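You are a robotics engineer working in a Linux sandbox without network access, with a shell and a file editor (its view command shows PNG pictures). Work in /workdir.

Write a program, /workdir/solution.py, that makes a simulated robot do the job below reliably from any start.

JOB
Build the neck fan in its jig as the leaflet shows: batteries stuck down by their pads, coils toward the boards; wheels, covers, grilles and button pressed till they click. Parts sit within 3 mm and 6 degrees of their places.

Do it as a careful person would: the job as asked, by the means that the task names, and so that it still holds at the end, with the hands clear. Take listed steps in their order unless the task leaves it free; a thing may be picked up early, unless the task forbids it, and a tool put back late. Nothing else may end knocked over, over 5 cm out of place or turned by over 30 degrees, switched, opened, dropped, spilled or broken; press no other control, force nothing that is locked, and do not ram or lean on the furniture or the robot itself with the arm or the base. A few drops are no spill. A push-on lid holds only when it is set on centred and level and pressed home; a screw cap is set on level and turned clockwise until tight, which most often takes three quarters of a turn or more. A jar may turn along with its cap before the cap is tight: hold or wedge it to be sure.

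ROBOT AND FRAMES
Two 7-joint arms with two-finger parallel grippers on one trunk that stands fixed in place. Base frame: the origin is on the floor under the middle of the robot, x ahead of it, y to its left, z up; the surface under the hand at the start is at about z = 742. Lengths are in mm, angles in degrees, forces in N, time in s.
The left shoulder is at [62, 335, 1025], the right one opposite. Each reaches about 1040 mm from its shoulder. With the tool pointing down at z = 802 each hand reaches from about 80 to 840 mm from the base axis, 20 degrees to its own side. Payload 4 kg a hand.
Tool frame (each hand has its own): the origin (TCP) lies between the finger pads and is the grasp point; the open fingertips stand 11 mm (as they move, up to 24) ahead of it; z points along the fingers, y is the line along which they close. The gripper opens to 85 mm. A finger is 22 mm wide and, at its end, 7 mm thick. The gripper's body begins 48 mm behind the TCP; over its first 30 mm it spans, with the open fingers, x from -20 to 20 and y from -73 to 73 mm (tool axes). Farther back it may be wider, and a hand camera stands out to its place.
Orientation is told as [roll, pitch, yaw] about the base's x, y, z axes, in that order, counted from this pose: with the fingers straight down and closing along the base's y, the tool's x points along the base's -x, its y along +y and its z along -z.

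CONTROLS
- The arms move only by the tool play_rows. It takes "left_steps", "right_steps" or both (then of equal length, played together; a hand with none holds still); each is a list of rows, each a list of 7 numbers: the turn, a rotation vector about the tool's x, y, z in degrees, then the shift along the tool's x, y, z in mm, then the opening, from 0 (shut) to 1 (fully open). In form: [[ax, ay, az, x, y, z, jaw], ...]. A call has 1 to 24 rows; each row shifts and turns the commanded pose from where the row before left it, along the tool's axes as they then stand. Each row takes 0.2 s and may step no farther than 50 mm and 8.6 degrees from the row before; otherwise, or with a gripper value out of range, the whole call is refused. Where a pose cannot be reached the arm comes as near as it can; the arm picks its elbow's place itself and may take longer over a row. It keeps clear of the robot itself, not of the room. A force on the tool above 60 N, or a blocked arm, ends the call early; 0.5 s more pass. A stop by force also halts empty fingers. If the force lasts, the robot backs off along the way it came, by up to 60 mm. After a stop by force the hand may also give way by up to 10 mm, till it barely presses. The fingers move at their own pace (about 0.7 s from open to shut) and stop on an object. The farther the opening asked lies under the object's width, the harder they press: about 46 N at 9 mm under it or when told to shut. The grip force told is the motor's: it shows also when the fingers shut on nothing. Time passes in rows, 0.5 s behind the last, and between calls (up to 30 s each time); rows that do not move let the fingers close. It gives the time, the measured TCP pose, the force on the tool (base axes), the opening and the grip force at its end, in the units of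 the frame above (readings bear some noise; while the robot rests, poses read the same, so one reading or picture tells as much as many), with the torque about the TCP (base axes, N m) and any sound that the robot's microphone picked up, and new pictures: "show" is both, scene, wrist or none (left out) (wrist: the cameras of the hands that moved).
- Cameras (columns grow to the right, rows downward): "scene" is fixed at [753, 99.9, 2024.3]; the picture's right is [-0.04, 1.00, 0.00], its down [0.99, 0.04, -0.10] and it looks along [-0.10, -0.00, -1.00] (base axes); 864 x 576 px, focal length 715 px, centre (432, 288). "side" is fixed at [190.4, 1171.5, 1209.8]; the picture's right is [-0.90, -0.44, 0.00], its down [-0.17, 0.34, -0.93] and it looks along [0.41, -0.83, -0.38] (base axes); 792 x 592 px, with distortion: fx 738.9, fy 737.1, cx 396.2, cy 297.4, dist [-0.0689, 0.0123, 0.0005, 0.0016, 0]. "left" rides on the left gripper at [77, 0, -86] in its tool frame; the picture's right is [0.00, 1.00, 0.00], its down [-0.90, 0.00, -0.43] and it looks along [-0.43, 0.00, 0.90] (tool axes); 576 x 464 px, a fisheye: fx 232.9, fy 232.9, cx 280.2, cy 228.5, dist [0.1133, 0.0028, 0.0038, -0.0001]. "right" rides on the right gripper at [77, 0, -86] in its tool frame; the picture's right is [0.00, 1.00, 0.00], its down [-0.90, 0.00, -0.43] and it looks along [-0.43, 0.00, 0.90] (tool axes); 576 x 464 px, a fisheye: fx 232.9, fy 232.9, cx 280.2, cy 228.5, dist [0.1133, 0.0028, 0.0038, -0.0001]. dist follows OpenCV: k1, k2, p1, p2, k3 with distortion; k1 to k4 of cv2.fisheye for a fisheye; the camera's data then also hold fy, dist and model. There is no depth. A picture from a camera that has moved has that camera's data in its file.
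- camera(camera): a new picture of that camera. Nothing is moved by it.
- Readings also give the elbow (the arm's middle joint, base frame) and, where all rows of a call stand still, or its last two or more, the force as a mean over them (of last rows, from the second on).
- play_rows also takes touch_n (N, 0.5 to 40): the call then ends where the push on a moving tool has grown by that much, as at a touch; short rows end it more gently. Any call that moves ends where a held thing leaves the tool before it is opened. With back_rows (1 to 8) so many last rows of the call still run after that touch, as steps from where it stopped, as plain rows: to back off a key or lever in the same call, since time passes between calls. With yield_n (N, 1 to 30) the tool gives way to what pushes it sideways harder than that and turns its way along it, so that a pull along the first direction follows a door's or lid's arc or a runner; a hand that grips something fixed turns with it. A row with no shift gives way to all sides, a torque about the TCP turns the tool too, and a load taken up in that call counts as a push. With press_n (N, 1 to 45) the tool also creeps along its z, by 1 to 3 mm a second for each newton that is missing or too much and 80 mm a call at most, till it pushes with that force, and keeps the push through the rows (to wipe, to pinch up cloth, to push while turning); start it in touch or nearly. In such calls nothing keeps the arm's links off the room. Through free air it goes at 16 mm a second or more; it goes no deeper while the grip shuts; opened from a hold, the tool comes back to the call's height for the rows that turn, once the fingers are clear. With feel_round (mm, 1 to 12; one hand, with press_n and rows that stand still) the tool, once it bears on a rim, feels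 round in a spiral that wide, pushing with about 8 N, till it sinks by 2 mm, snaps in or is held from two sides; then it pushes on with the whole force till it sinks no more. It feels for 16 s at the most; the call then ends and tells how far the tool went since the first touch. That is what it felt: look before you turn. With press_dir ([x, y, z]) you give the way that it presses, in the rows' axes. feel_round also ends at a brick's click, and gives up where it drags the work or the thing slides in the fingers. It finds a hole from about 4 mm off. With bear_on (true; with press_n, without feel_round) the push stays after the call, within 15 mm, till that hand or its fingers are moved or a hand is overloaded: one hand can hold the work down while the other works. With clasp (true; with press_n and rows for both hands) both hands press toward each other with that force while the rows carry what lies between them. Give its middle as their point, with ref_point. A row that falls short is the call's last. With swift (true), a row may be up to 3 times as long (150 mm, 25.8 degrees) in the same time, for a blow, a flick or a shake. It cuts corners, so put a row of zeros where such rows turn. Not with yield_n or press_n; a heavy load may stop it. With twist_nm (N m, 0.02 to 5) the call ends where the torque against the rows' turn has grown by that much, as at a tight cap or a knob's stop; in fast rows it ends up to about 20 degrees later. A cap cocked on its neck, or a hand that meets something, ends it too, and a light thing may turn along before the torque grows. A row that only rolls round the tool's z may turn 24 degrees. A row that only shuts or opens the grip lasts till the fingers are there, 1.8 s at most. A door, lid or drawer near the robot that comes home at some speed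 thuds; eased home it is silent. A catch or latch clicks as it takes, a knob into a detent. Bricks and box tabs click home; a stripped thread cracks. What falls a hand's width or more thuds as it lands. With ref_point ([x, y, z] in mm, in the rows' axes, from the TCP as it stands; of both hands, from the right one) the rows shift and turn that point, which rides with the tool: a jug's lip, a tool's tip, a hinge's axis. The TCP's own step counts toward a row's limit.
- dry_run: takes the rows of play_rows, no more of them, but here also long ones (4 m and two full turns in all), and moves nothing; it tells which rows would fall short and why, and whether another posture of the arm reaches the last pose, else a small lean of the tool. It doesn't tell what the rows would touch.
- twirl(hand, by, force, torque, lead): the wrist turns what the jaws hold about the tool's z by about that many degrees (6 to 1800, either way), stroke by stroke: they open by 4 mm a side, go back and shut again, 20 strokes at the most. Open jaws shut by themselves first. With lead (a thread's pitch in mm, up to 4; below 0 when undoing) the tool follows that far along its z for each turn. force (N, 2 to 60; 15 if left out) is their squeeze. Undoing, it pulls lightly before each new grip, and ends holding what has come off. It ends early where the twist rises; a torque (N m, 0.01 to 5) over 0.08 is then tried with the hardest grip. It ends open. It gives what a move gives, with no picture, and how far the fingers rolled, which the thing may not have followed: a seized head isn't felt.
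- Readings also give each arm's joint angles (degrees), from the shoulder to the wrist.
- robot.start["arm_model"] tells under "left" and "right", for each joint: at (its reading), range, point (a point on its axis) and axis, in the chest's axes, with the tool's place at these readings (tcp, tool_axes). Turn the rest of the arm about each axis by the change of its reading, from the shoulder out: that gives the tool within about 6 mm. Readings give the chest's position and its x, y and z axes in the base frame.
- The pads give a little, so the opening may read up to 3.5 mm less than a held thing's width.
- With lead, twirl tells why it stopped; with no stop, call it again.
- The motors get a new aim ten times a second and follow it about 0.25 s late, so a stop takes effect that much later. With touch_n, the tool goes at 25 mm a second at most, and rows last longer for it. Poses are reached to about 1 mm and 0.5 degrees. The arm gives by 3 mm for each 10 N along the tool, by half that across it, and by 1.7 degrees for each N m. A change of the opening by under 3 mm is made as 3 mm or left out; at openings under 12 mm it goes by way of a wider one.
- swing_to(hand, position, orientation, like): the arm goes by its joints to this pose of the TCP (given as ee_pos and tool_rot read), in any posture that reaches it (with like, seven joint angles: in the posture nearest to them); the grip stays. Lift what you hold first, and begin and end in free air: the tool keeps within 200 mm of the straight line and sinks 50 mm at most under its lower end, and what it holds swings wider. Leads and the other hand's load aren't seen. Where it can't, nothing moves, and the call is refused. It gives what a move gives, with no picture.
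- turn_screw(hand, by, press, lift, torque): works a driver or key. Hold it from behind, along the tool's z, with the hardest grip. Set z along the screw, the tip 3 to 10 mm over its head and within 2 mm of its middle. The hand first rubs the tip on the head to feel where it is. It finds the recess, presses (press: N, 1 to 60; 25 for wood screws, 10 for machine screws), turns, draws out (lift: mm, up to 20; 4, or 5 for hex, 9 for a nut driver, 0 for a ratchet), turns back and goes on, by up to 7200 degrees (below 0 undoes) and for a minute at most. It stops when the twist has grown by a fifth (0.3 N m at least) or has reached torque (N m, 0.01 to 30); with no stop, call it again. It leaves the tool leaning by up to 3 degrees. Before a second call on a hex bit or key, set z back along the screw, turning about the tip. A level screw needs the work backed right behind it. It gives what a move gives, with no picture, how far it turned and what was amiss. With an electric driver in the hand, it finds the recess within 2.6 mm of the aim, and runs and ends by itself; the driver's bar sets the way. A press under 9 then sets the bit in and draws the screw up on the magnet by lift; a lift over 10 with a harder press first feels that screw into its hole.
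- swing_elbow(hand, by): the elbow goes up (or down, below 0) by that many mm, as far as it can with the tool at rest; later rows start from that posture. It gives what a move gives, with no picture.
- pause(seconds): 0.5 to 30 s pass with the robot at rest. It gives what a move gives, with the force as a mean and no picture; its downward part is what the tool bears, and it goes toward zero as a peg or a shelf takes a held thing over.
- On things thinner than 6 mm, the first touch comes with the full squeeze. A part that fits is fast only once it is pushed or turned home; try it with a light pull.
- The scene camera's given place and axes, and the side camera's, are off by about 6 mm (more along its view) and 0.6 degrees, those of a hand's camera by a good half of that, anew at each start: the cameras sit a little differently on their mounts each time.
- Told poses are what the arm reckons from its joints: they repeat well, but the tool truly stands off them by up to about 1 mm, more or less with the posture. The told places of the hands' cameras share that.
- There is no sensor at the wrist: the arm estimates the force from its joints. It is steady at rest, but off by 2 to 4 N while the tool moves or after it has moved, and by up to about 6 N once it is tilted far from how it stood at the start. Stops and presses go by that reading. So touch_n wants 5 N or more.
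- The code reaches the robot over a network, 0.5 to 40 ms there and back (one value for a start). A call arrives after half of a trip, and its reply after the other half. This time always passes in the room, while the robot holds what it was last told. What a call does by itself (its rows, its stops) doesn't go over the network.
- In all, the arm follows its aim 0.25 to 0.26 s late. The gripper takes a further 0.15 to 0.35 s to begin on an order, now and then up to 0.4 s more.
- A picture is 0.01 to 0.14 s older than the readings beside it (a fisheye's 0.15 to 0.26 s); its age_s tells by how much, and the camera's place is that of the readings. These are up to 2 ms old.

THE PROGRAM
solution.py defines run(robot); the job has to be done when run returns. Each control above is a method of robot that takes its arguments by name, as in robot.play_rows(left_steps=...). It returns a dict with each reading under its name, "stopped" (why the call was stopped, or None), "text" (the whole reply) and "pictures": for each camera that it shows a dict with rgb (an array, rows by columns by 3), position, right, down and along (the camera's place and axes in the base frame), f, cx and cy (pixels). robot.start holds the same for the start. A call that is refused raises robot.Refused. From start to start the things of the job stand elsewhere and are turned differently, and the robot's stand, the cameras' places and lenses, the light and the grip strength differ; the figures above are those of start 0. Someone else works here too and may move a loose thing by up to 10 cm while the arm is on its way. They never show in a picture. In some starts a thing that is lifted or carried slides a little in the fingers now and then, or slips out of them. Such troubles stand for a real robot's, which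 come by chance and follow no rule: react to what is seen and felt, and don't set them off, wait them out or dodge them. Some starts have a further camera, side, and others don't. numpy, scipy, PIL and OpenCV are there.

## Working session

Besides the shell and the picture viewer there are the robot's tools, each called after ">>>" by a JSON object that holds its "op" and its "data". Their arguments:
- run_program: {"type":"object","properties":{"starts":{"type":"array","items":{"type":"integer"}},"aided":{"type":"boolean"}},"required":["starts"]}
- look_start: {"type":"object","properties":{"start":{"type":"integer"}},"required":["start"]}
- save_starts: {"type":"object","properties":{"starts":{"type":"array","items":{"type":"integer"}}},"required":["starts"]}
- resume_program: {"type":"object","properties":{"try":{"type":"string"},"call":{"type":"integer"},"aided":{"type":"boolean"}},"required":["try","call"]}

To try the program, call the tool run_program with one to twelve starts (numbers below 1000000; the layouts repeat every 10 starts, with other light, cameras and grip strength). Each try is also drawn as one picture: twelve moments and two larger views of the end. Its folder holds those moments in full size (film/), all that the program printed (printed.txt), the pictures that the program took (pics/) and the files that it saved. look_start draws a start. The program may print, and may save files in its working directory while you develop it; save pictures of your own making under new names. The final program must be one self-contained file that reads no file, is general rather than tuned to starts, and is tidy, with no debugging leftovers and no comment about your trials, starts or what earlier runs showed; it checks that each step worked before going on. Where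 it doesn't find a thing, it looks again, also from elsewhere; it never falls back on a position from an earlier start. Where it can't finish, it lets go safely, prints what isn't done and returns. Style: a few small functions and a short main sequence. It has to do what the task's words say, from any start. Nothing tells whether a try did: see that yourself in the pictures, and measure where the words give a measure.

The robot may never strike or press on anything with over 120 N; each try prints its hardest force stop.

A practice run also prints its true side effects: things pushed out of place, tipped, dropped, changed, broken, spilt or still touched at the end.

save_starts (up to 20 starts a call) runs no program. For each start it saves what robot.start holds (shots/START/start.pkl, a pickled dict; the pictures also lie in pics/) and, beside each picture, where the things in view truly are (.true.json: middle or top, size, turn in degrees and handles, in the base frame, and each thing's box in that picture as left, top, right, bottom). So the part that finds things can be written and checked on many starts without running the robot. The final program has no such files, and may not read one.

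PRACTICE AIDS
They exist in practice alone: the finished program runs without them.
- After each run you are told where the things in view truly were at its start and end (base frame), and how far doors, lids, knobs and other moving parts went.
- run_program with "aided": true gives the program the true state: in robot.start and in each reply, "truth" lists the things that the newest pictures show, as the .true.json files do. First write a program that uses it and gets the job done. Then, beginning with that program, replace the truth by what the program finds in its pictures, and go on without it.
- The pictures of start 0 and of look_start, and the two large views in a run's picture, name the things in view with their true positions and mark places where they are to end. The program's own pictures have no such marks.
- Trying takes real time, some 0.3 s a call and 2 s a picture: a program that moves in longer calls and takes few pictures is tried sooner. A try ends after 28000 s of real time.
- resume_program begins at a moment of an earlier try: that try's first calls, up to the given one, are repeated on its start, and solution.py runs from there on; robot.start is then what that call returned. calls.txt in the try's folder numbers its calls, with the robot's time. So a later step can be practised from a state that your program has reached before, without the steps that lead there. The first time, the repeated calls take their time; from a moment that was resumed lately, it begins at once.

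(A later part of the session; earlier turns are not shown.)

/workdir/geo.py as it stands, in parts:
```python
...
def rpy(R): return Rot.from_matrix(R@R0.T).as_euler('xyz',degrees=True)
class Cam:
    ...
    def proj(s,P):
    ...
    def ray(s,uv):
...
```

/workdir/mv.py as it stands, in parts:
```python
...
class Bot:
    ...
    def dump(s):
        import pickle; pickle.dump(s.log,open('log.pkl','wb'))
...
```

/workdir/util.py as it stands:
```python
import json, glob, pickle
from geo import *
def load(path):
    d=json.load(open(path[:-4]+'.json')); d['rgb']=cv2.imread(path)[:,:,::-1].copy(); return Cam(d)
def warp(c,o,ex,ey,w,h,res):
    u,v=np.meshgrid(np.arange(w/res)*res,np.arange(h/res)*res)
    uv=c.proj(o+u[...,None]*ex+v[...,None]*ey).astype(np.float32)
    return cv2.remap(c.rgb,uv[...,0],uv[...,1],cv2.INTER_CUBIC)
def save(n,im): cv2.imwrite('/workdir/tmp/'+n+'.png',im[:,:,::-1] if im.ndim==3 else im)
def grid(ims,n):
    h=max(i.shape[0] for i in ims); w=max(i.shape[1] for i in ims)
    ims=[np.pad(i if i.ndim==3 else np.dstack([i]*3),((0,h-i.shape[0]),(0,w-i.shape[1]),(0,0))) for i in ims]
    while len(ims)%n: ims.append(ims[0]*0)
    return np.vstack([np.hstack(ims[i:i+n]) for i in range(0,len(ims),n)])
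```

>>> {"op": "run_program", "data": {"starts": [13], "aided": true}}

```text
start 13: the program ran to its end; ended at 553 s after 446 calls; force stops 0; side effects: none; picture: runs/004_start13/film.png
truly, at the start (base frame, mm): left bare shell middle [476.0, 27.0, 754.0], turned -171.0 degrees; blower motor middle [627.0, 367.0, 750.0], turned 133.0 degrees; window plate middle [522.0, 430.0, 748.0], turned 82.0 degrees; padded battery middle [668.0, -307.0, 752.0], turned 59.0 degrees; charging board middle [655.0, 103.0, 748.0], turned -35.0 degrees; right bare shell middle [388.0, -191.0, 754.0], turned 0.0 degrees; blower motor middle [606.0, -471.0, 750.0], turned -168.0 degrees; window plate middle [695.0, -529.0, 748.0], turned -178.0 degrees; padded battery middle [738.0, -215.0, 759.0], turned 91.0 degrees; control board middle [731.0, -315.0, 748.0], turned 169.0 degrees; neck band middle [717.0, 252.0, 749.0], turned -174.0 degrees; blower wheel middle [690.0, 471.0, 749.0], turned 141.0 degrees; left shell cover middle [481.0, 257.0, 750.0], turned -102.0 degrees; blue intake grille middle [932.0, 283.0, 747.0], turned 26.0 degrees; blower wheel middle [815.0, -329.0, 749.0], turned -97.0 degrees; right shell cover middle [391.0, -434.0, 752.0], turned -30.0 degrees
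truly, at the end (base frame, mm): left bare shell middle [476.0, 27.0, 754.0], turned -171.0 degrees; blower motor middle [627.0, 367.0, 750.0], turned 133.0 degrees; window plate middle [522.0, 430.0, 748.0], turned 82.0 degrees; padded battery middle [668.0, -307.0, 752.0], turned 59.0 degrees; charging board middle [655.0, 103.0, 748.0], turned -35.0 degrees; right bare shell middle [388.0, -191.0, 754.0], turned 0.0 degrees; blower motor middle [606.0, -471.0, 750.0], turned -168.0 degrees; window plate middle [695.0, -529.0, 748.0], turned -178.0 degrees; padded battery middle [738.0, -215.0, 759.0], turned 91.0 degrees; control board middle [731.0, -315.0, 748.0], turned 169.0 degrees; neck band middle [717.0, 252.0, 749.0], turned -174.0 degrees; blower wheel middle [690.0, 471.0, 749.0], turned 141.0 degrees; left shell cover middle [481.0, 257.0, 750.0], turned -102.0 degrees; blue intake grille middle [932.0, 283.0, 747.0], turned 26.0 degrees; blower wheel middle [815.0, -329.0, 749.0], turned -97.0 degrees; right shell cover middle [391.0, -434.0, 752.0], turned -30.0 degrees
 0.3  0.3] [ 0.1 -0.  -0.1] F [-1.3, -0.6, 0.2] [ 41.  43.  -7.  95.   7.  42. -40.] None 518.9
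go left [464. -60. 791.] [   0.    0. -131.] err [ 0.9  0.2 -0.4] [-0.2  0.3 -0.2] F [-1.7, 0.3, -1.1] [ 49.  49.   9.  80. -10.  51. -85.] None 521.6
go left [ 497. -100.  791.] [  0.   0. -76.] err [ 0.1 -0.3  0.6] [ 0.2 -0.   0.1] F [-1.3, -1.0, -2.5] [  56.   56.   24.   67.  -22.   61. -134.] None 524.2
go left [ 497. -100.  822.] [  0.   0. -76.] err [-1.1  0.  -0.5] [0. 0. 0.] F [-1.4, -0.6, -1.8] [  56.   54.   24.   66.  -22.   64. -135.] None 524.9
go left [582. -68. 821.] [  0.   0. -69.] err [ 0.8 -0.9  1. ] [ 0.   0.  -0.3] F [-1.8, -1.9, 0.1] [  47.   60.   26.   51.  -23.   72. -136.] None 526.0
go left [582. -68. 791.] [  0.   0. -69.] err [ 0.1  1.3 -0.8] [ 0.1 -0.1  0.3] F [-0.1, -0.8, -2.2] [  47.   62.   25.   54.  -24.   68. -136.] None 527.1
go left [545. -32. 791.] [   0.    0. -124.] err [-0.3 -0.1  0.9] [-0.1 -0.1 -0.2] F [-0.3, -1.1, -0.8] [ 43.  54.  13.  69. -12.  58. -84.] None 529.7
go left [483.  -4. 791.] [  0.   0. 176.] err [ 0.8  0.  -0.7] [-0.  -0.1  0. ] F [-0.4, -0.4, 0.4] [ 37.  47.  -3.  86.   3.  47. -36.] None 532.4
go left [548.  14. 791.] [  0.   0. 116.] err [-0.4 -0.1  0.2] [-0.1  0.   0. ] F [0.1, -1.5, -1.2] [ 23.  53. -19.  75.  19.  55.  18.] None 535.2
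go left [574.  10. 796.] [ -0. -30.  56.] err [ 0.3  0.1 -0.1] [ 0.1 -0.1  0.2] F [-1.3, -1.8, -0.5] [ 39.  60. -15.  65.  45.  71.  55.] None 538.1
go left [616.  17. 791.] [ 0.  0. 26.] err [ 0.2 -0.2  0.2] [-0.1 -0.2 -0.2] F [0.3, 0.1, -0.7] [ 15.  64. -36.  58.  35.  68. 106.] None 540.3
go left [616.  17. 821.] [-0. -0. 26.] err [-1.   0.   0.3] [0.  0.1 0. ] F [0.9, 0.1, -0.6] [ 15.  61. -37.  57.  34.  71. 107.] None 541.0
go left [692.  22. 826.] [ -0. -30.  62.] err [ 0.9  0.1 -0.2] [0.2 0.1 0.2] F [-0.6, -1.9, -0.6] [ 36.  75. -15.  23.  44.  90.  74.] None 543.0
go left [692.  22. 796.] [ -0. -30.  62.] err [ 0.3 -0.6 -0.7] [-0.1 -0.  -0.1] F [-0.8, -0.6, -0.3] [ 36.  76. -15.  27.  44.  86.  72.] None 544.1
go left [666.  23. 791.] [  0.   0. 122.] err [-0.4  0.5  1.1] [ 0.1 -0.1 -0.1] F [-0.3, -1.8, -0.9] [ 20.  67. -24.  43.  23.  73.  22.] None 547.1
go left [603.  -3. 791.] [   0.    0. -178.] err [ 0.1  0.3 -0.2] [-0.2  0.2  0. ] F [-0.8, -1.4, -0.1] [ 26.  59. -11.  59.  10.  63. -39.] None 549.8
go left [667. -24. 791.] [   0.    0. -118.] err [-0.4 -0.5 -0.1] [-0.1 -0.2 -0.1] F [-1.1, -1.5, -0.5] [ 31.  70.   2.  33.  -2.  77. -92.] None 552.6
```

```bash
cd /workdir; head -12 runs/004_start13/printed.txt; cat > tmp/v.py <<'E'
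import sys; sys.path.insert(0,'/workdir')
from util import *
L=pickle.load(open('runs/004_start13/log.pkl','rb'))
import collections
d=collections.defaultdict(list)
for i,l in enumerate(L): d[l['tag'],l['hand']].append(i)
print({k:(v[0],v[-1]) for k,v in d.items()})
print([(t['name']) for t in L[d['button','right'][0]]['truth']] if isinstance(L[5]['truth'],list) else str(L[d['button','right'][0]]['truth'])[:1500])
save('a',grid([L[i]['pic']['rgb'] for i in d['shellR','right'][0:18:2]],3))
E
python3 tmp/v.py
```

```text
go left [400. 560. 950.] [   0.    0. -160.] err [ 0.6  1.4 -0.4] [ 0.1 -0.1  0.2] F [-1.2, -0.3, 0.1] [-24.  20.  13. 102.  -5.  59.  19.] None 6.8
go right [ 400. -560.  950.] [  0.   0. 160.] err [ 0.1 -0.8 -0.6] [0.1 0.1 0.2] F [-1.2, -1.8, -0.8] [-45.  21. -14. 101.   6.  59.   9.] None 13.4
go right [ 620. -166.  821.] [  0.   0. -15.] err [ 1.6 -0.6 -0.2] [-0.3  0.1 -0.1] F [-2.0, -2.3, -1.8] [ -7.  60. -51.  72.  47.  69. 119.] None 19.7
go right [ 620. -166.  791.] [  0.   0. -15.] err [-0.6  0.5  0. ] [ 0.3 -0.1 -0.2] F [-0.2, -2.0, -1.9] [ -7.  62. -50.  74.  48.  65. 118.] None 20.8
go right [ 569. -175.  791.] [  0.   0. -70.] err [ 0.3  0.1 -0.4] [ 0.  -0.3  0.1] F [-2.4, -2.1, 0.2] [ -5.  53. -39.  86.  39.  54.  64.] None 23.4
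go right [ 510. -209.  791.] [   0.    0. -130.] err [ 0.4 -0.9  0.2] [-0.1 -0.1  0.1] F [-2.3, -0.9, -0.3] [ -0.  43. -24. 101.  24.  41.  14.] None 26.1
go right [ 533. -145.  791.] [  0.   0. 170.] err [0.4 0.4 0.2] [0.2 0.4 0.1] F [-2.0, -2.6, 0.1] [ 16.  44.  -8.  92.   8.  44. -38.] None 28.8
go right [ 552. -127.  796.] [  0. -30. 110.] err [-0.3  0.1  0. ] [-0.1 -0.   0. ] F [-0.8, -1.1, -0.5] [ -1.  52. -12.  84. -25.  54. -61.] None 31.8
go right [571. -89. 791.] [ 0.  0. 80.] err [-0.4 -0.8 -0.2] [ 0.   0.2 -0.1] F [-2.7, -1.9, -1.1] [  34.   50.   16.   80.  -15.   52. -114.] None 33.9
go right [571. -90. 821.] [ 0.  0. 80.] err [-0.1  1.   0. ] [-0.1 -0.4  0.1] F [-2.3, -1.4, -1.2] [  34.   47.   17.   79.  -15.   56. -115.] None 34.7
go right [547.  52. 821.] [ 0.  0. 93.] err [ 0.8 -0.3  0.1] [-0.4  0.1 -0.1] F [-0.8, -2.1, -1.0] [  44.   54.   13.   63.  -11.   64. -118.] None 36.0
go right [547.  52. 791.] [ 0.  0. 93.] err [-0.5  0.3 -0.1] [ 0.2  0.  -0.1] F [-1.0, -1.9, -0.8] [  44.   56.   12.   66.  -12.   60. -118.] None 37.1
{('scene', 'scene'): (0, 0), ('jig', 'right'): (1, 25), ('shellR', 'right'): (26, 44), ('coverR', 'right'): (45, 62), ('grilleR', 'right'): (63, 69), ('motor', 'right'): (70, 76), ('plate', 'right'): (77, 83), ('battery', 'right'): (84, 90), ('boardR', 'right'): (91, 96), ('wheel', 'right'): (97, 98), ('button', 'right'): (99, 105), ('wheel', 'left'): (106, 112), ('motor', 'left'): (113, 119), ('plate', 'left'): (120, 126), ('coverL', 'left'): (127, 139), ('band', 'left'): (140, 151), ('boardL', 'left'): (152, 158), ('shellL', 'left'): (159, 179), ('jig', 'left'): (180, 189)}
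['left bare shell', 'blower motor', 'window plate', 'padded battery', 'charging board', 'right bare shell', 'blower motor', 'window plate', 'padded battery', 'control board', 'neck band', 'blower wheel', 'left shell cover', 'blue intake grille', 'blower wheel', 'right shell cover']
```

View /workdir/tmp/a.png

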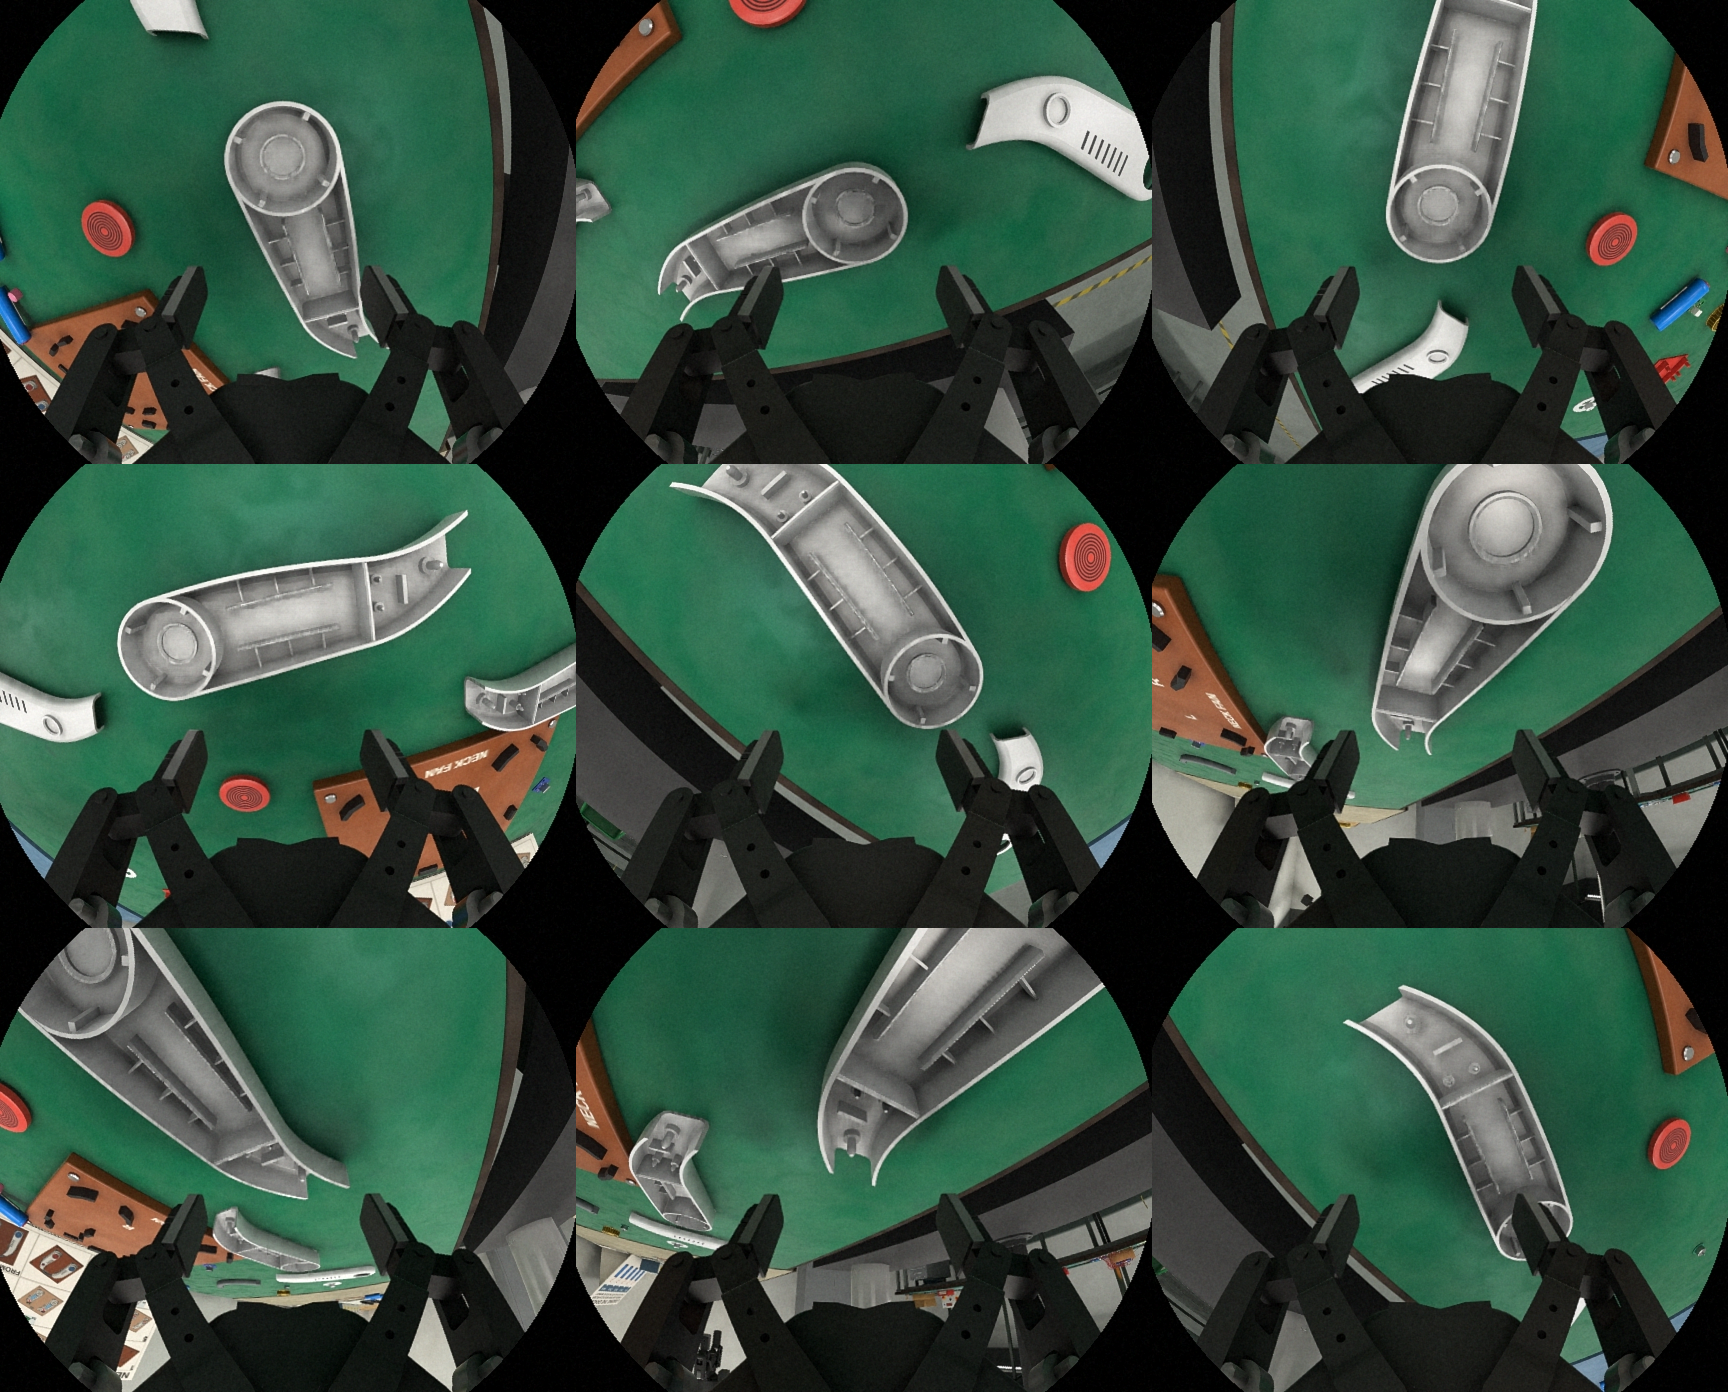

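```bash
cd /workdir && cat >> util.py <<'E'
def zoom(c,P,size,n=250):
    P=np.array(P,float); d=P-c.p; d/=np.linalg.norm(d)
    up=np.array([0,0,1.]) if abs(d[2])<.97 else -c.R[:,1]
    ex=np.cross(d,up); ex/=np.linalg.norm(ex); ey=np.cross(d,ex)
    return warp(c,P-(ex+ey)*size/2,ex,ey,size*.9999,size*.9999,size/n)
E
cat > tmp/v.py <<'E'
import sys; sys.path.insert(0,'/workdir')
from util import *
L=pickle.load(open('runs/004_start13/log.pkl','rb'))
ims=[]
for (a,b),P,s in [((63,69),(528,-264,748),60),((70,76),(606,-471,750),34),((77,83),(695,-529,748),66),((84,90),(668,-307,752),86),((91,97),(731,-315,748),40),((99,105),(716,-240,750),34),((106,112),(690,471,749),54),((152,158),(655,103,748),40)]:
    ims+=[zoom(Cam(L[i]['pic']),P,s,230) for i in range(a,b+1)]
save('a',grid(ims,7))
E
python3 tmp/v.py
```

```text
(no output)
```

View /workdir/tmp/a.png

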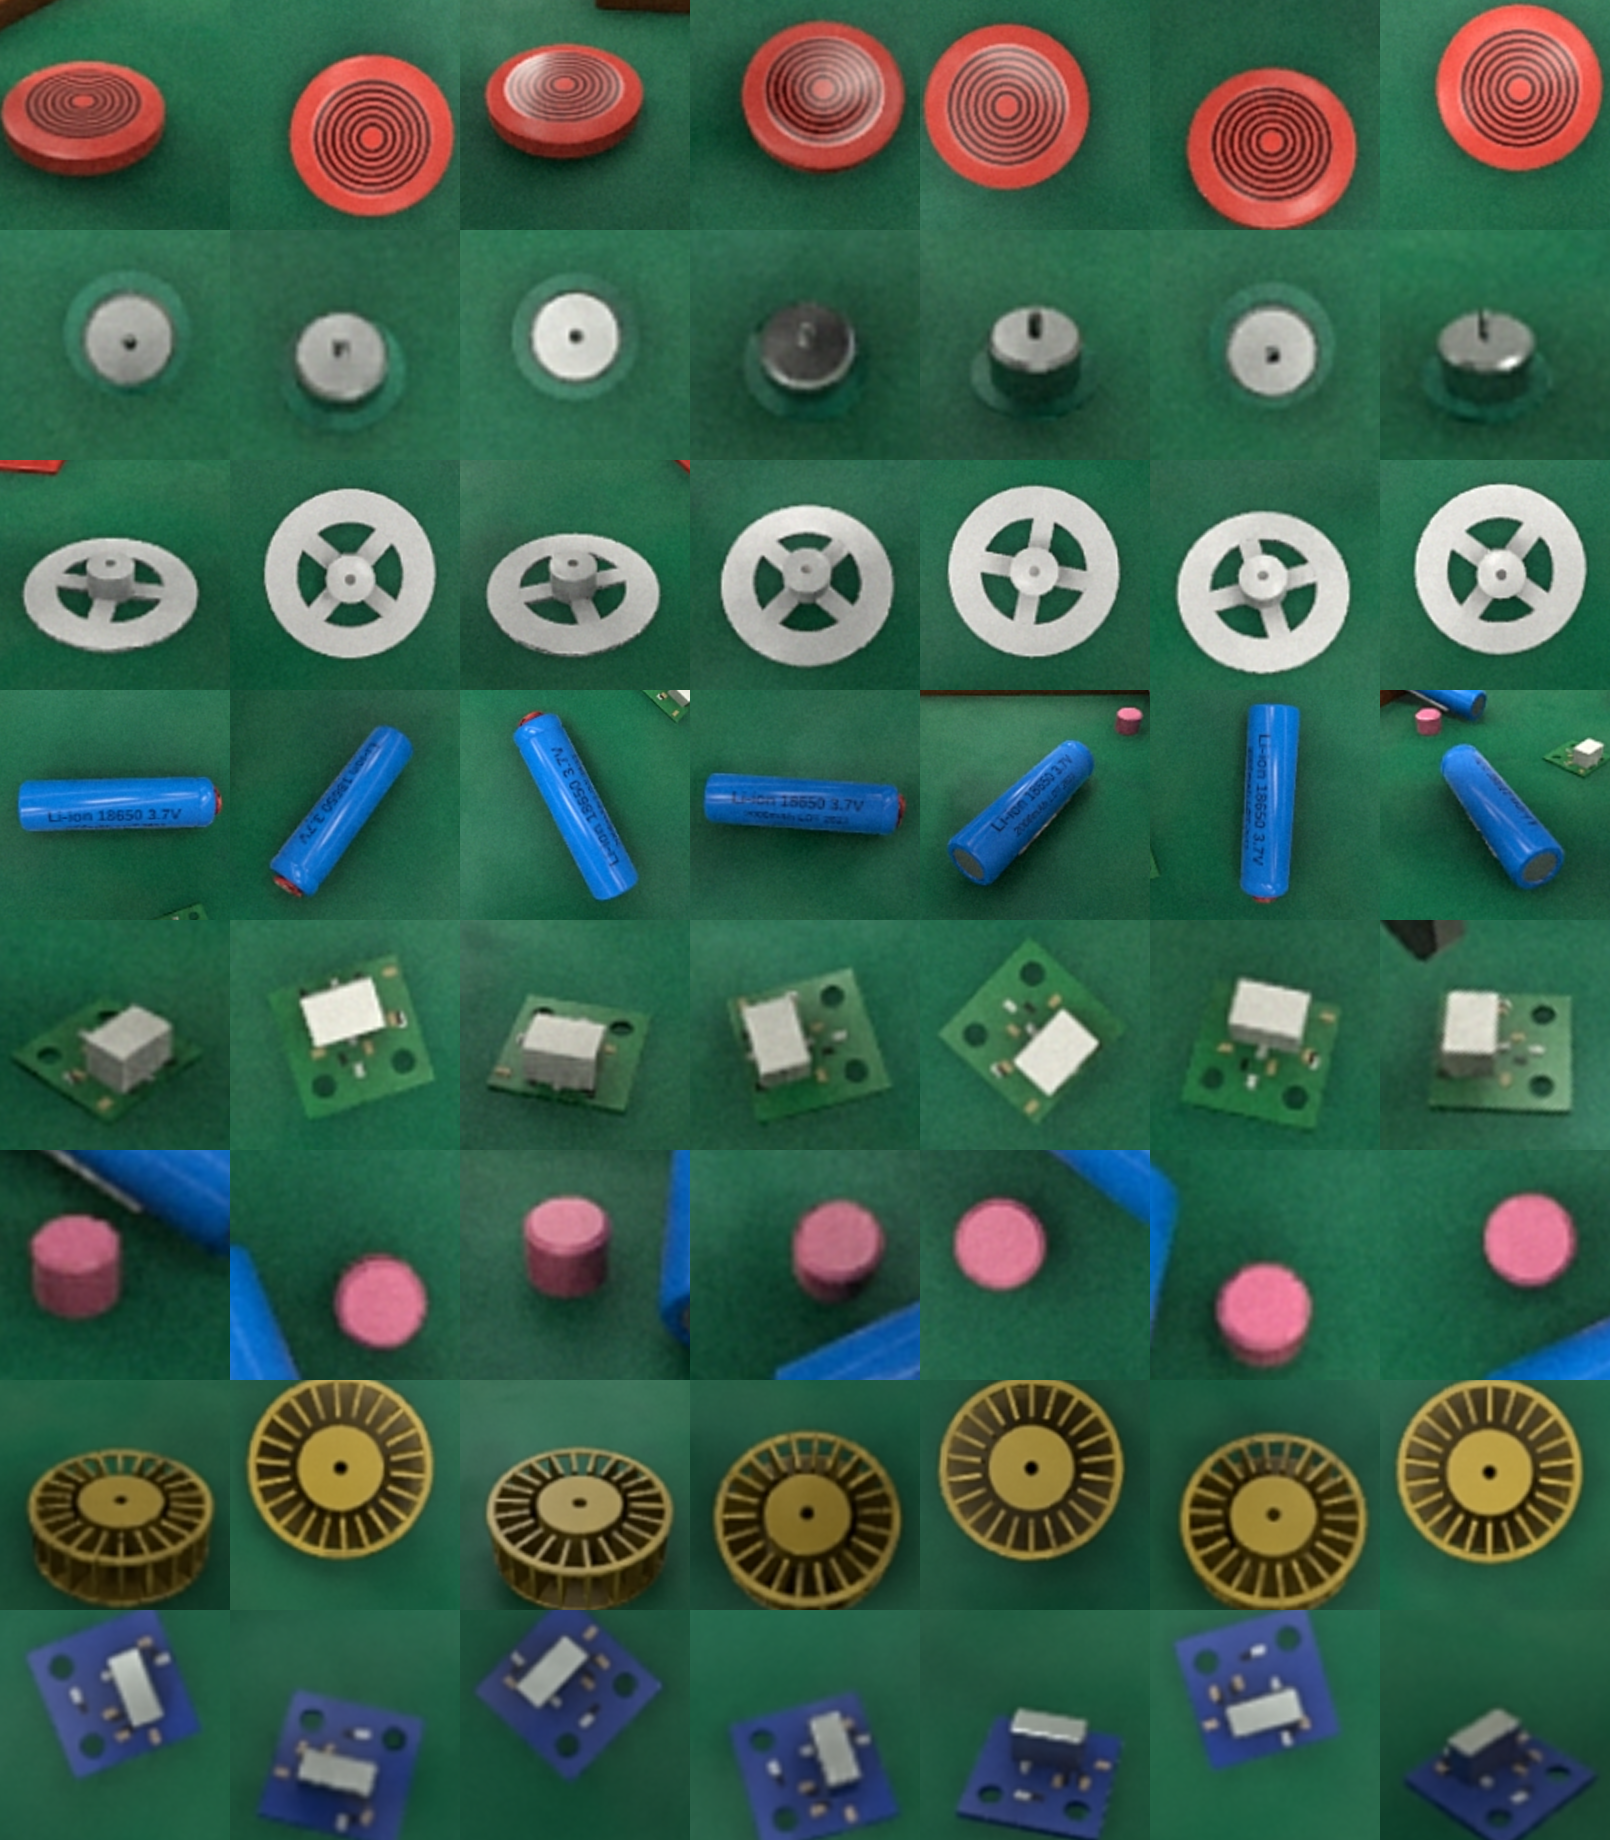

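```bash
cd /workdir && cat > ba.py <<'E'
from util import *
from scipy.optimize import least_squares
def corrected(pic,x):
    c=Cam(pic); c.p=c.p+c.R@x[:3]; c.R=c.R@Rot.from_rotvec(x[3:6],degrees=True).as_matrix()
    if len(x)>6: c.f*=1+x[6]/100; c.fy=c.f; c.cx+=x[7]; c.cy+=x[8]
    return c
def matches(L,idx,z,x,S=24):
    M=[]; res=.5; W={}
    for i in idx:
        c=corrected(L[i]['pic'],x); o=np.array([*np.round(c.p[:2]-170),z])
        im=warp(c,o,np.array([0,1,0]),np.array([1,0,0]),340,340,res)
        m=np.zeros_like(c.rgb); m[5:255,60:516]=255; m[250:360,215:355]=255; rgb=c.rgb; c.rgb=m
        mk=warp(c,o,np.array([0,1,0]),np.array([1,0,0]),340,340,res)[...,0]>250; c.rgb=rgb
        W[i]=(c,o,cv2.GaussianBlur(im.astype(np.float32),(0,0),1),cv2.erode(mk.astype(np.uint8),np.ones((25,25))))
    for i in idx:
        c,o,im,mk=W[i]
        pts=cv2.goodFeaturesToTrack(im[...,1],25,.05,12,mask=mk,blockSize=9)
        if pts is None: continue
        for j in idx:
            if j==i or abs(j-i)>6: continue
            c2,o2,im2,mk2=W[j]
            for u,v in pts[:,0].astype(int):
                P=o+[v*res,u*res,0]; v2,u2=np.round((P-o2)[:2]/res).astype(int)
                if min(u2,v2,u,v)<45 or max(u2,v2,u,v)>630 or not mk2[v2,u2]: continue
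                r=cv2.matchTemplate(im2[v2-10-S:v2+11+S,u2-10-S:u2+11+S],im[v-10:v+11,u-10:u+11],cv2.TM_CCOEFF_NORMED)
                b,a=np.unravel_index(r.argmax(),r.shape)
                if r.max()<.96 or min(a,b)<1 or max(a,b)>2*S-1: continue
                da=(r[b,a-1]-r[b,a+1])/(r[b,a-1]+r[b,a+1]-2*r[b,a])/2; db=(r[b-1,a]-r[b+1,a])/(r[b-1,a]+r[b+1,a]-2*r[b,a])/2
                Q=o2+[(v2+b+db-S)*res,(u2+a+da-S)*res,0]
                M.append((i,j,*c.proj(P),*c2.proj(Q)))
    return np.array(M)
def resid(x,L,M,full=False):
    n=len(M); p=np.zeros((2,n,3)); d=np.zeros((2,n,3))
    for i in np.unique(M[:,:2]).astype(int):
        c=corrected(L[i]['pic'],x)
        for k in(0,1):
            s=M[:,k]==i; p[k,s]=c.p; d[k,s]=c.ray(M[s,2+2*k:4+2*k])
    nn=np.cross(d[0],d[1]); sn=np.linalg.norm(nn,axis=1)
    return np.sum((p[1]-p[0])*nn,1)/np.maximum(sn,.2)
if __name__=='__main__':
  L=pickle.load(open('runs/004_start13/log.pkl','rb')); X={}
  for h in('right','left'):
    x=np.zeros(6)
    for S in(20,10):
        M=[]
        for tag,z in [('jig',755),('coverR',757),('coverL',757),('grilleR',752),('plate',745),('boardR',745),('boardL',745),('motor',752),('wheel',755),('button',753),('shellR',765),('shellL',765)]:
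            idx=[i for i,l in enumerate(L) if l['tag']==tag and l['hand']==h]
            if idx:
                m=matches(L,idx,z,x,S)
                if len(m): M.append(m)
        M=np.vstack(M)
        r=least_squares(resid,x,args=(L,M),loss='soft_l1',f_scale=.3); x=r.x
        print(h,len(M),x.round(2),np.median(np.abs(r.fun)))
    X[h]=x
    r=least_squares(resid,np.r_[x,0,0,0],args=(L,M),loss='soft_l1',f_scale=.3); print(r.x.round(2),np.median(np.abs(r.fun)))
  pickle.dump(X,open('tmp/cal13.pkl','wb'))
E
time python3 ba.py; python3 -c "
from util import *
L=pickle.load(open('runs/004_start13/log.pkl','rb'))
A=[]
for l in L[1:]:
    c=Cam(l['pic']); p,R=l['pose']; A.append([*(R.T@(c.p-p)),*(R.T@c.R[:,2]),*(R.T@c.R[:,0])])
A=np.array(A); print(A.mean(0).round(4),A.std(0).round(4))
"
```

```text
right 4287 [-1.36 -0.31 -0.01 -0.32  0.27  0.07] 0.26242494996223414
right 4087 [-1.44 -0.44 -0.05 -0.38  0.3   0.07] 0.19138760893880086
[-1.51 -0.14 -0.22 -0.57  0.21  0.07 -0.   -0.48  1.16] 0.18703299805731124
left 1830 [ 0.43  5.4   1.71 -0.31  0.14  0.34] 0.317798471139654
left 2972 [ 0.66  5.42  1.49 -0.4   0.08  0.32] 0.17525248246478325
[ 0.54  5.25  0.38 -0.49 -0.02  0.31  0.98 -0.61  0.22] 0.1690245167688746
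[ 7.76979e+01 -8.76900e-01 -8.70608e+01 -4.30400e-01 -4.00000e-04
  9.02600e-01 -8.00000e-04  1.00000e+00  1.00000e-04] [0.3072 0.1751 0.1622 0.0011 0.001  0.0005 0.0006 0.     0.0011]
real	0m57.983s
user	0m58.357s
sys	0m4.282s
```

```bash
cd /workdir && cat > tmp/b2.py <<'E'
import sys; sys.path.insert(0,'/workdir')
from ba import *
import copy
np.set_printoptions(suppress=True,linewidth=200)
L=pickle.load(open('runs/004_start13/log.pkl','rb')); X=pickle.load(open('tmp/cal13.pkl','rb'))
for l in L[1:14]+L[106:112]:
    c=Cam(l['pic']); p,R=l['pose']
    Rn=np.array([[0,1,0],[-.9026,0,-.4304],[-.4304,0,.9026]]).T
    print(rpy(R).round(),(R.T@(c.p-p)).round(1),Rot.from_matrix(R.T@c.R@Rn.T).as_rotvec(degrees=True).round(2))
h='right'; x=X[h]; M=[]
for tag,z in [('jig',755),('coverR',757),('plate',745),('boardR',745),('motor',752),('wheel',755)]:
    M.append(matches(L,[i for i,l in enumerate(L) if l['tag']==tag and l['hand']==h],z,x,6))
M=np.vstack(M)
r=least_squares(resid,x,args=(L,M),loss='soft_l1',f_scale=.3); print(r.x.round(2),np.median(abs(r.fun)))
for l in L[1:]:
    p,R=l['pose']; l['pic']['position']=p+R@[77.7,-.88,-87.06]; l['pic']['right'],l['pic']['down'],l['pic']['along']=(R@Rn).T
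r=least_squares(resid,x,args=(L,M),loss='soft_l1',f_scale=.3); print(r.x.round(2),np.median(abs(r.fun)))
E
python3 tmp/b2.py
```

```text
[  0.   0. -15.] [ 77.4  -0.9 -86.8] [-0.03  0.07 -0.02]
[  0.  -0. -70.] [ 77.6  -0.5 -87.1] [0.06 0.08 0.07]
[   0.    0. -130.] [ 77.5  -1.  -87.2] [0.1  0.06 0.03]
[ -0.  -0. 170.] [ 77.2  -0.6 -87.1] [ 0.1  -0.03  0.09]
[  0. -30. 110.] [ 77.5  -0.9 -87. ] [-0.03 -0.09  0.05]
[ 0.  0. 80.] [ 77.4  -1.1 -86.9] [-0.01 -0.07  0.  ]
[ 0. -0. 93.] [ 77.8  -0.7 -87.2] [ 0.03 -0.12  0.03]
[ -0. -30. 123.] [ 77.3  -0.9 -86.9] [ 0.03 -0.02  0.02]
[   0.   -0. -177.] [ 77.7  -0.9 -87.1] [ 0.07 -0.04 -0.01]
[   0.    0. -117.] [ 77.4  -1.  -87.1] [ 0.06  0.03 -0.  ]
[ -0.   0. -57.] [ 77.6  -0.7 -87.1] [0.01 0.08 0.04]
[ 0.  0. -2.] [ 77.6  -0.8 -87.1] [-0.05  0.03  0.08]
[ -0.  -0. -12.] [ 77.   -1.1 -87.2] [-0.02  0.03  0.01]
[  0. -25.  42.] [ 78.   -0.7 -87.1] [-0.06  0.02  0.09]
[ 0.  0. 73.] [ 78.2  -1.1 -87. ] [-0.07 -0.07 -0.01]
[  0. -30. 102.] [ 78.   -0.9 -86.8] [-0.03 -0.08  0.03]
[ -0.   0. 163.] [ 78.   -0.9 -87. ] [ 0.01 -0.09  0.09]
[   0.   -0. -137.] [ 78.   -1.1 -87. ] [ 0.06  0.02 -0.  ]
[ -0.   0. -77.] [ 78.3  -0.8 -87.2] [0.02 0.1  0.06]
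[-1.43 -0.48 -0.04 -0.39  0.29  0.08] 0.17608390976009913
[-1.53 -0.04  0.   -0.3   0.3   0.08] 0.19651643862826468
```

```bash
cd /workdir && cat > d13.py <<'E'
from ba import *
np.set_printoptions(suppress=True,linewidth=200,precision=2)
L=pickle.load(open('/workdir/runs/004_start13/log.pkl','rb')); X=pickle.load(open('/workdir/tmp/cal13.pkl','rb'))
C=[None]+[corrected(l['pic'],X[l['hand']]) for l in L[1:]]
MASK=np.zeros((464,576),np.uint8); cv2.circle(MASK,(280,228),280,255,-1); MASK[262:,:212]=0; MASK[262:,358:]=0; MASK[365:]=0
def ortho(c,pose,x0,x1,y0,y1,z,res):
    # picture: x to the right, y up
    a=np.radians(pose[3]); ex=np.array([np.cos(a),np.sin(a),0]); ey=np.array([-np.sin(a),np.cos(a),0])
    u,v=np.meshgrid(np.arange(x0,x1,res),np.arange(y1,y0,-res))
    P=np.array(pose[:3])+[0,0,z]+u[...,None]*ex+v[...,None]*ey
    uv=c.proj(P).astype(np.float32); d=P-c.p; n=np.linalg.norm(d,axis=-1)
    w=(cv2.remap(MASK,uv[...,0],uv[...,1],cv2.INTER_LINEAR)>250)*(-d[...,2]/n)**4*(130/n)**4
    return cv2.remap(c.rgb,uv[...,0],uv[...,1],cv2.INTER_CUBIC),w
def comp(cs,pose,x0,x1,y0,y1,z,res,gain=1,ticks=10):
    A=[ortho(c,pose,x0,x1,y0,y1,z,res) for c in cs]
    im=sum(a*w[...,None] for a,w in A)/(sum(w for a,w in A)[...,None]+1e-9)
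    b=cv2.GaussianBlur(im,(0,0),3/res); im=np.clip(b+(im-b)*gain,0,255).astype(np.uint8)
    for x in range(-300,300,ticks):
        for y in range(-300,300,ticks):
            cv2.circle(im,(round((x-x0)/res),round((y1-y)/res)),1,(255,0,0) if x and y else (255,255,0),-1)
        cv2.putText(im,str(x),(round((x-x0)/res)-8,10),0,.35,(255,255,0)); cv2.putText(im,str(x),(0,round((y1-x)/res)+3),0,.35,(255,255,0))
    cv2.putText(im,f'z={z}',(30,30),0,.5,(0,255,255))
    return im
E
python3 -c "
from d13 import *
pose=(398,-261,743,90)
save('a',grid([comp(C[26:45],pose,-32,175,-32,45,z,.24,2.5) for z in (2,4,6,8,10,13,16,22)],2))
"
```

```text
(no output)
```

View /workdir/tmp/a.png

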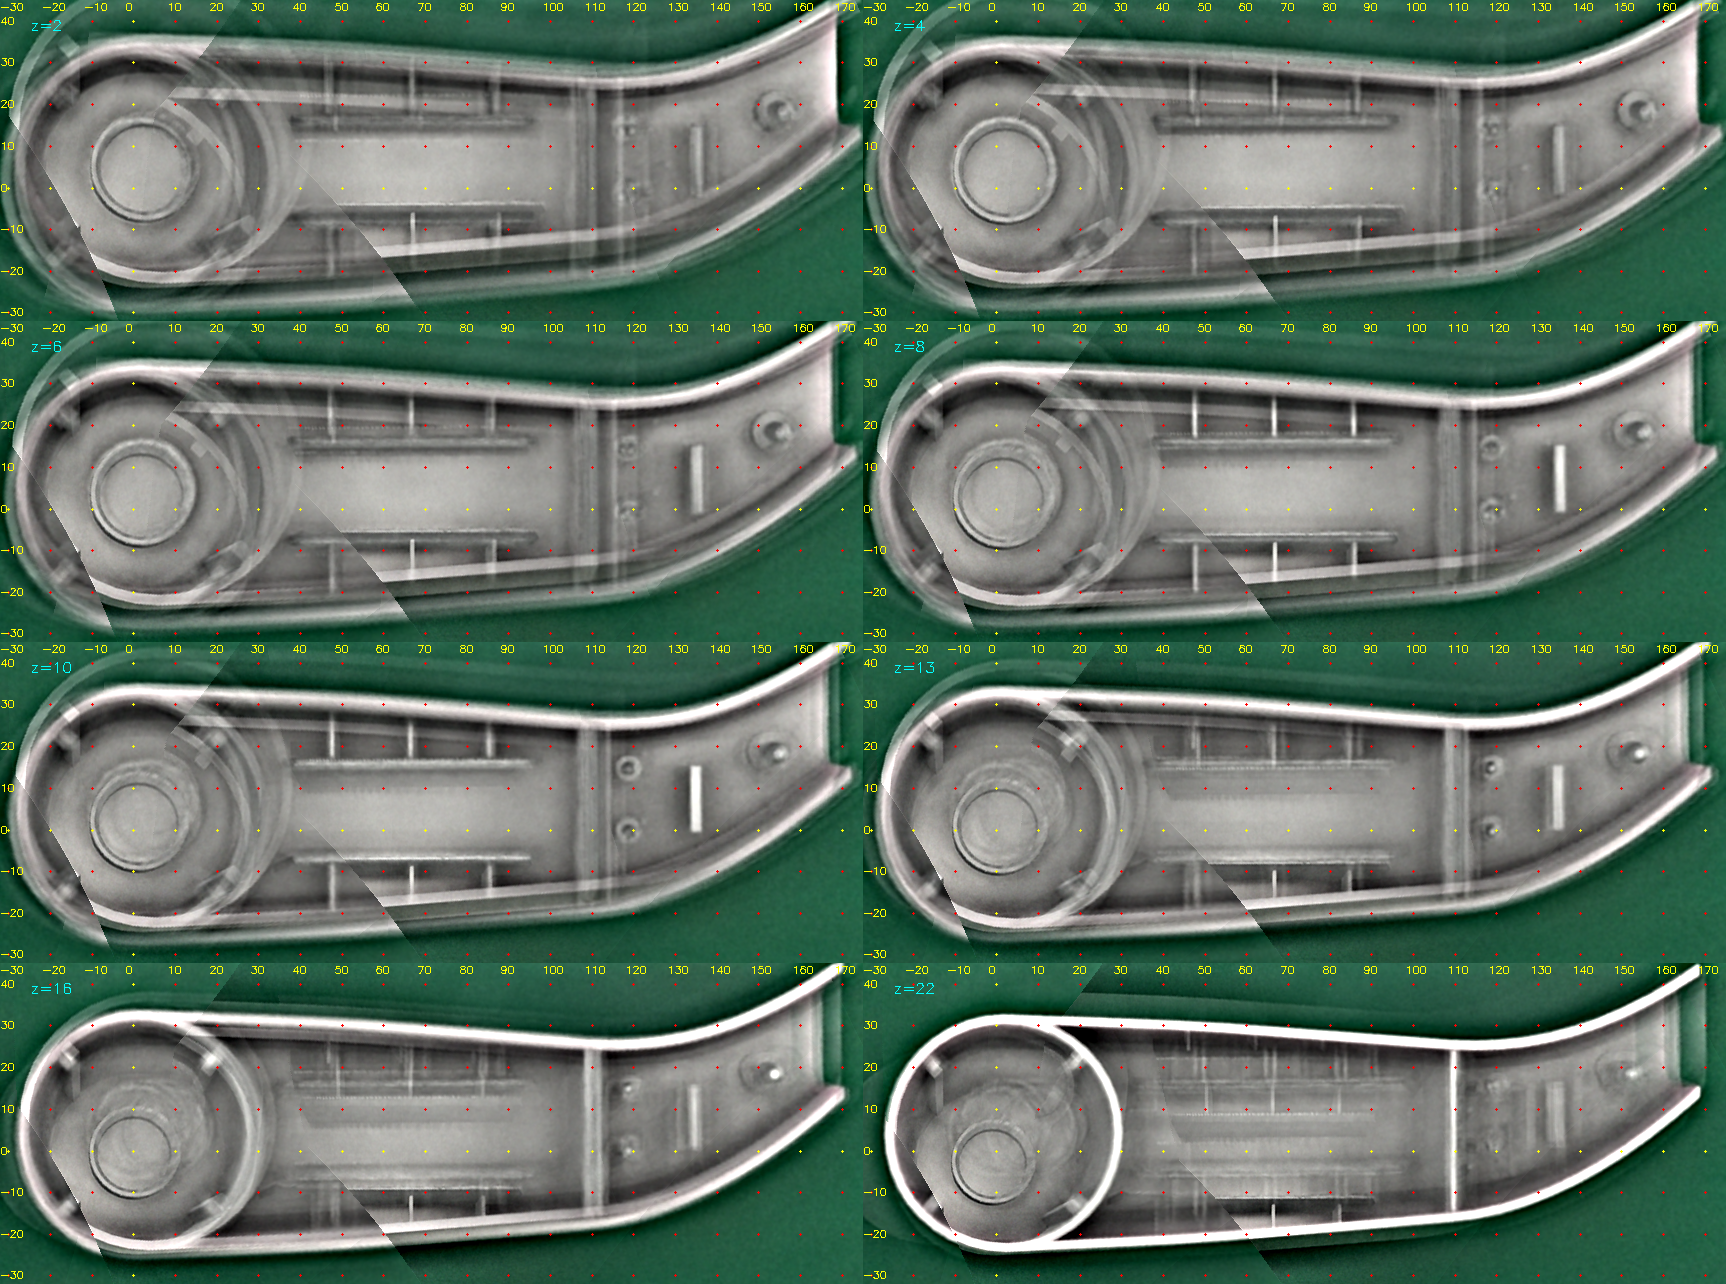

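```bash
cd /workdir && python3 -c "
from d13 import *
pose=(654,-75,755,3)
a=[comp(C[1:26]+C[180:190],pose,-150,150,-140,140,z,.35,1.5,20) for z in (0,8)]
pose=(365,-498,743,60)
b=[comp(C[45:63],pose,-32,175,-32,45,z,.242,2) for z in (0,6,14,18)]
save('a',np.vstack([grid(a,2)[:,:1700],grid(b,2)[:,:1700]]))
ims=[zoom(C[i],(717,252,749),150,430) for i in (141,142,146,149)]
def low(idx,P,n):
    s=[]
    for i in idx:
        uv=C[i].proj(P).astype(int); d=P-C[i].p
        if 60<uv[0]<516 and 30<uv[1]<260: s.append((-d[2]/np.linalg.norm(d)+np.linalg.norm(d)/300,i))
    return [i for _,i in sorted(s)[:n]]
for P,s in [((365,-498,750),80),((425,-365,750),80),((545,-130,760),80),((735,-70,760),100)]:
    ims+=[zoom(C[i],P,s,430) for i in low(range(1,190),np.array(P),2)]
save('b',grid(ims,4))
"
```

```text
(no output)
```

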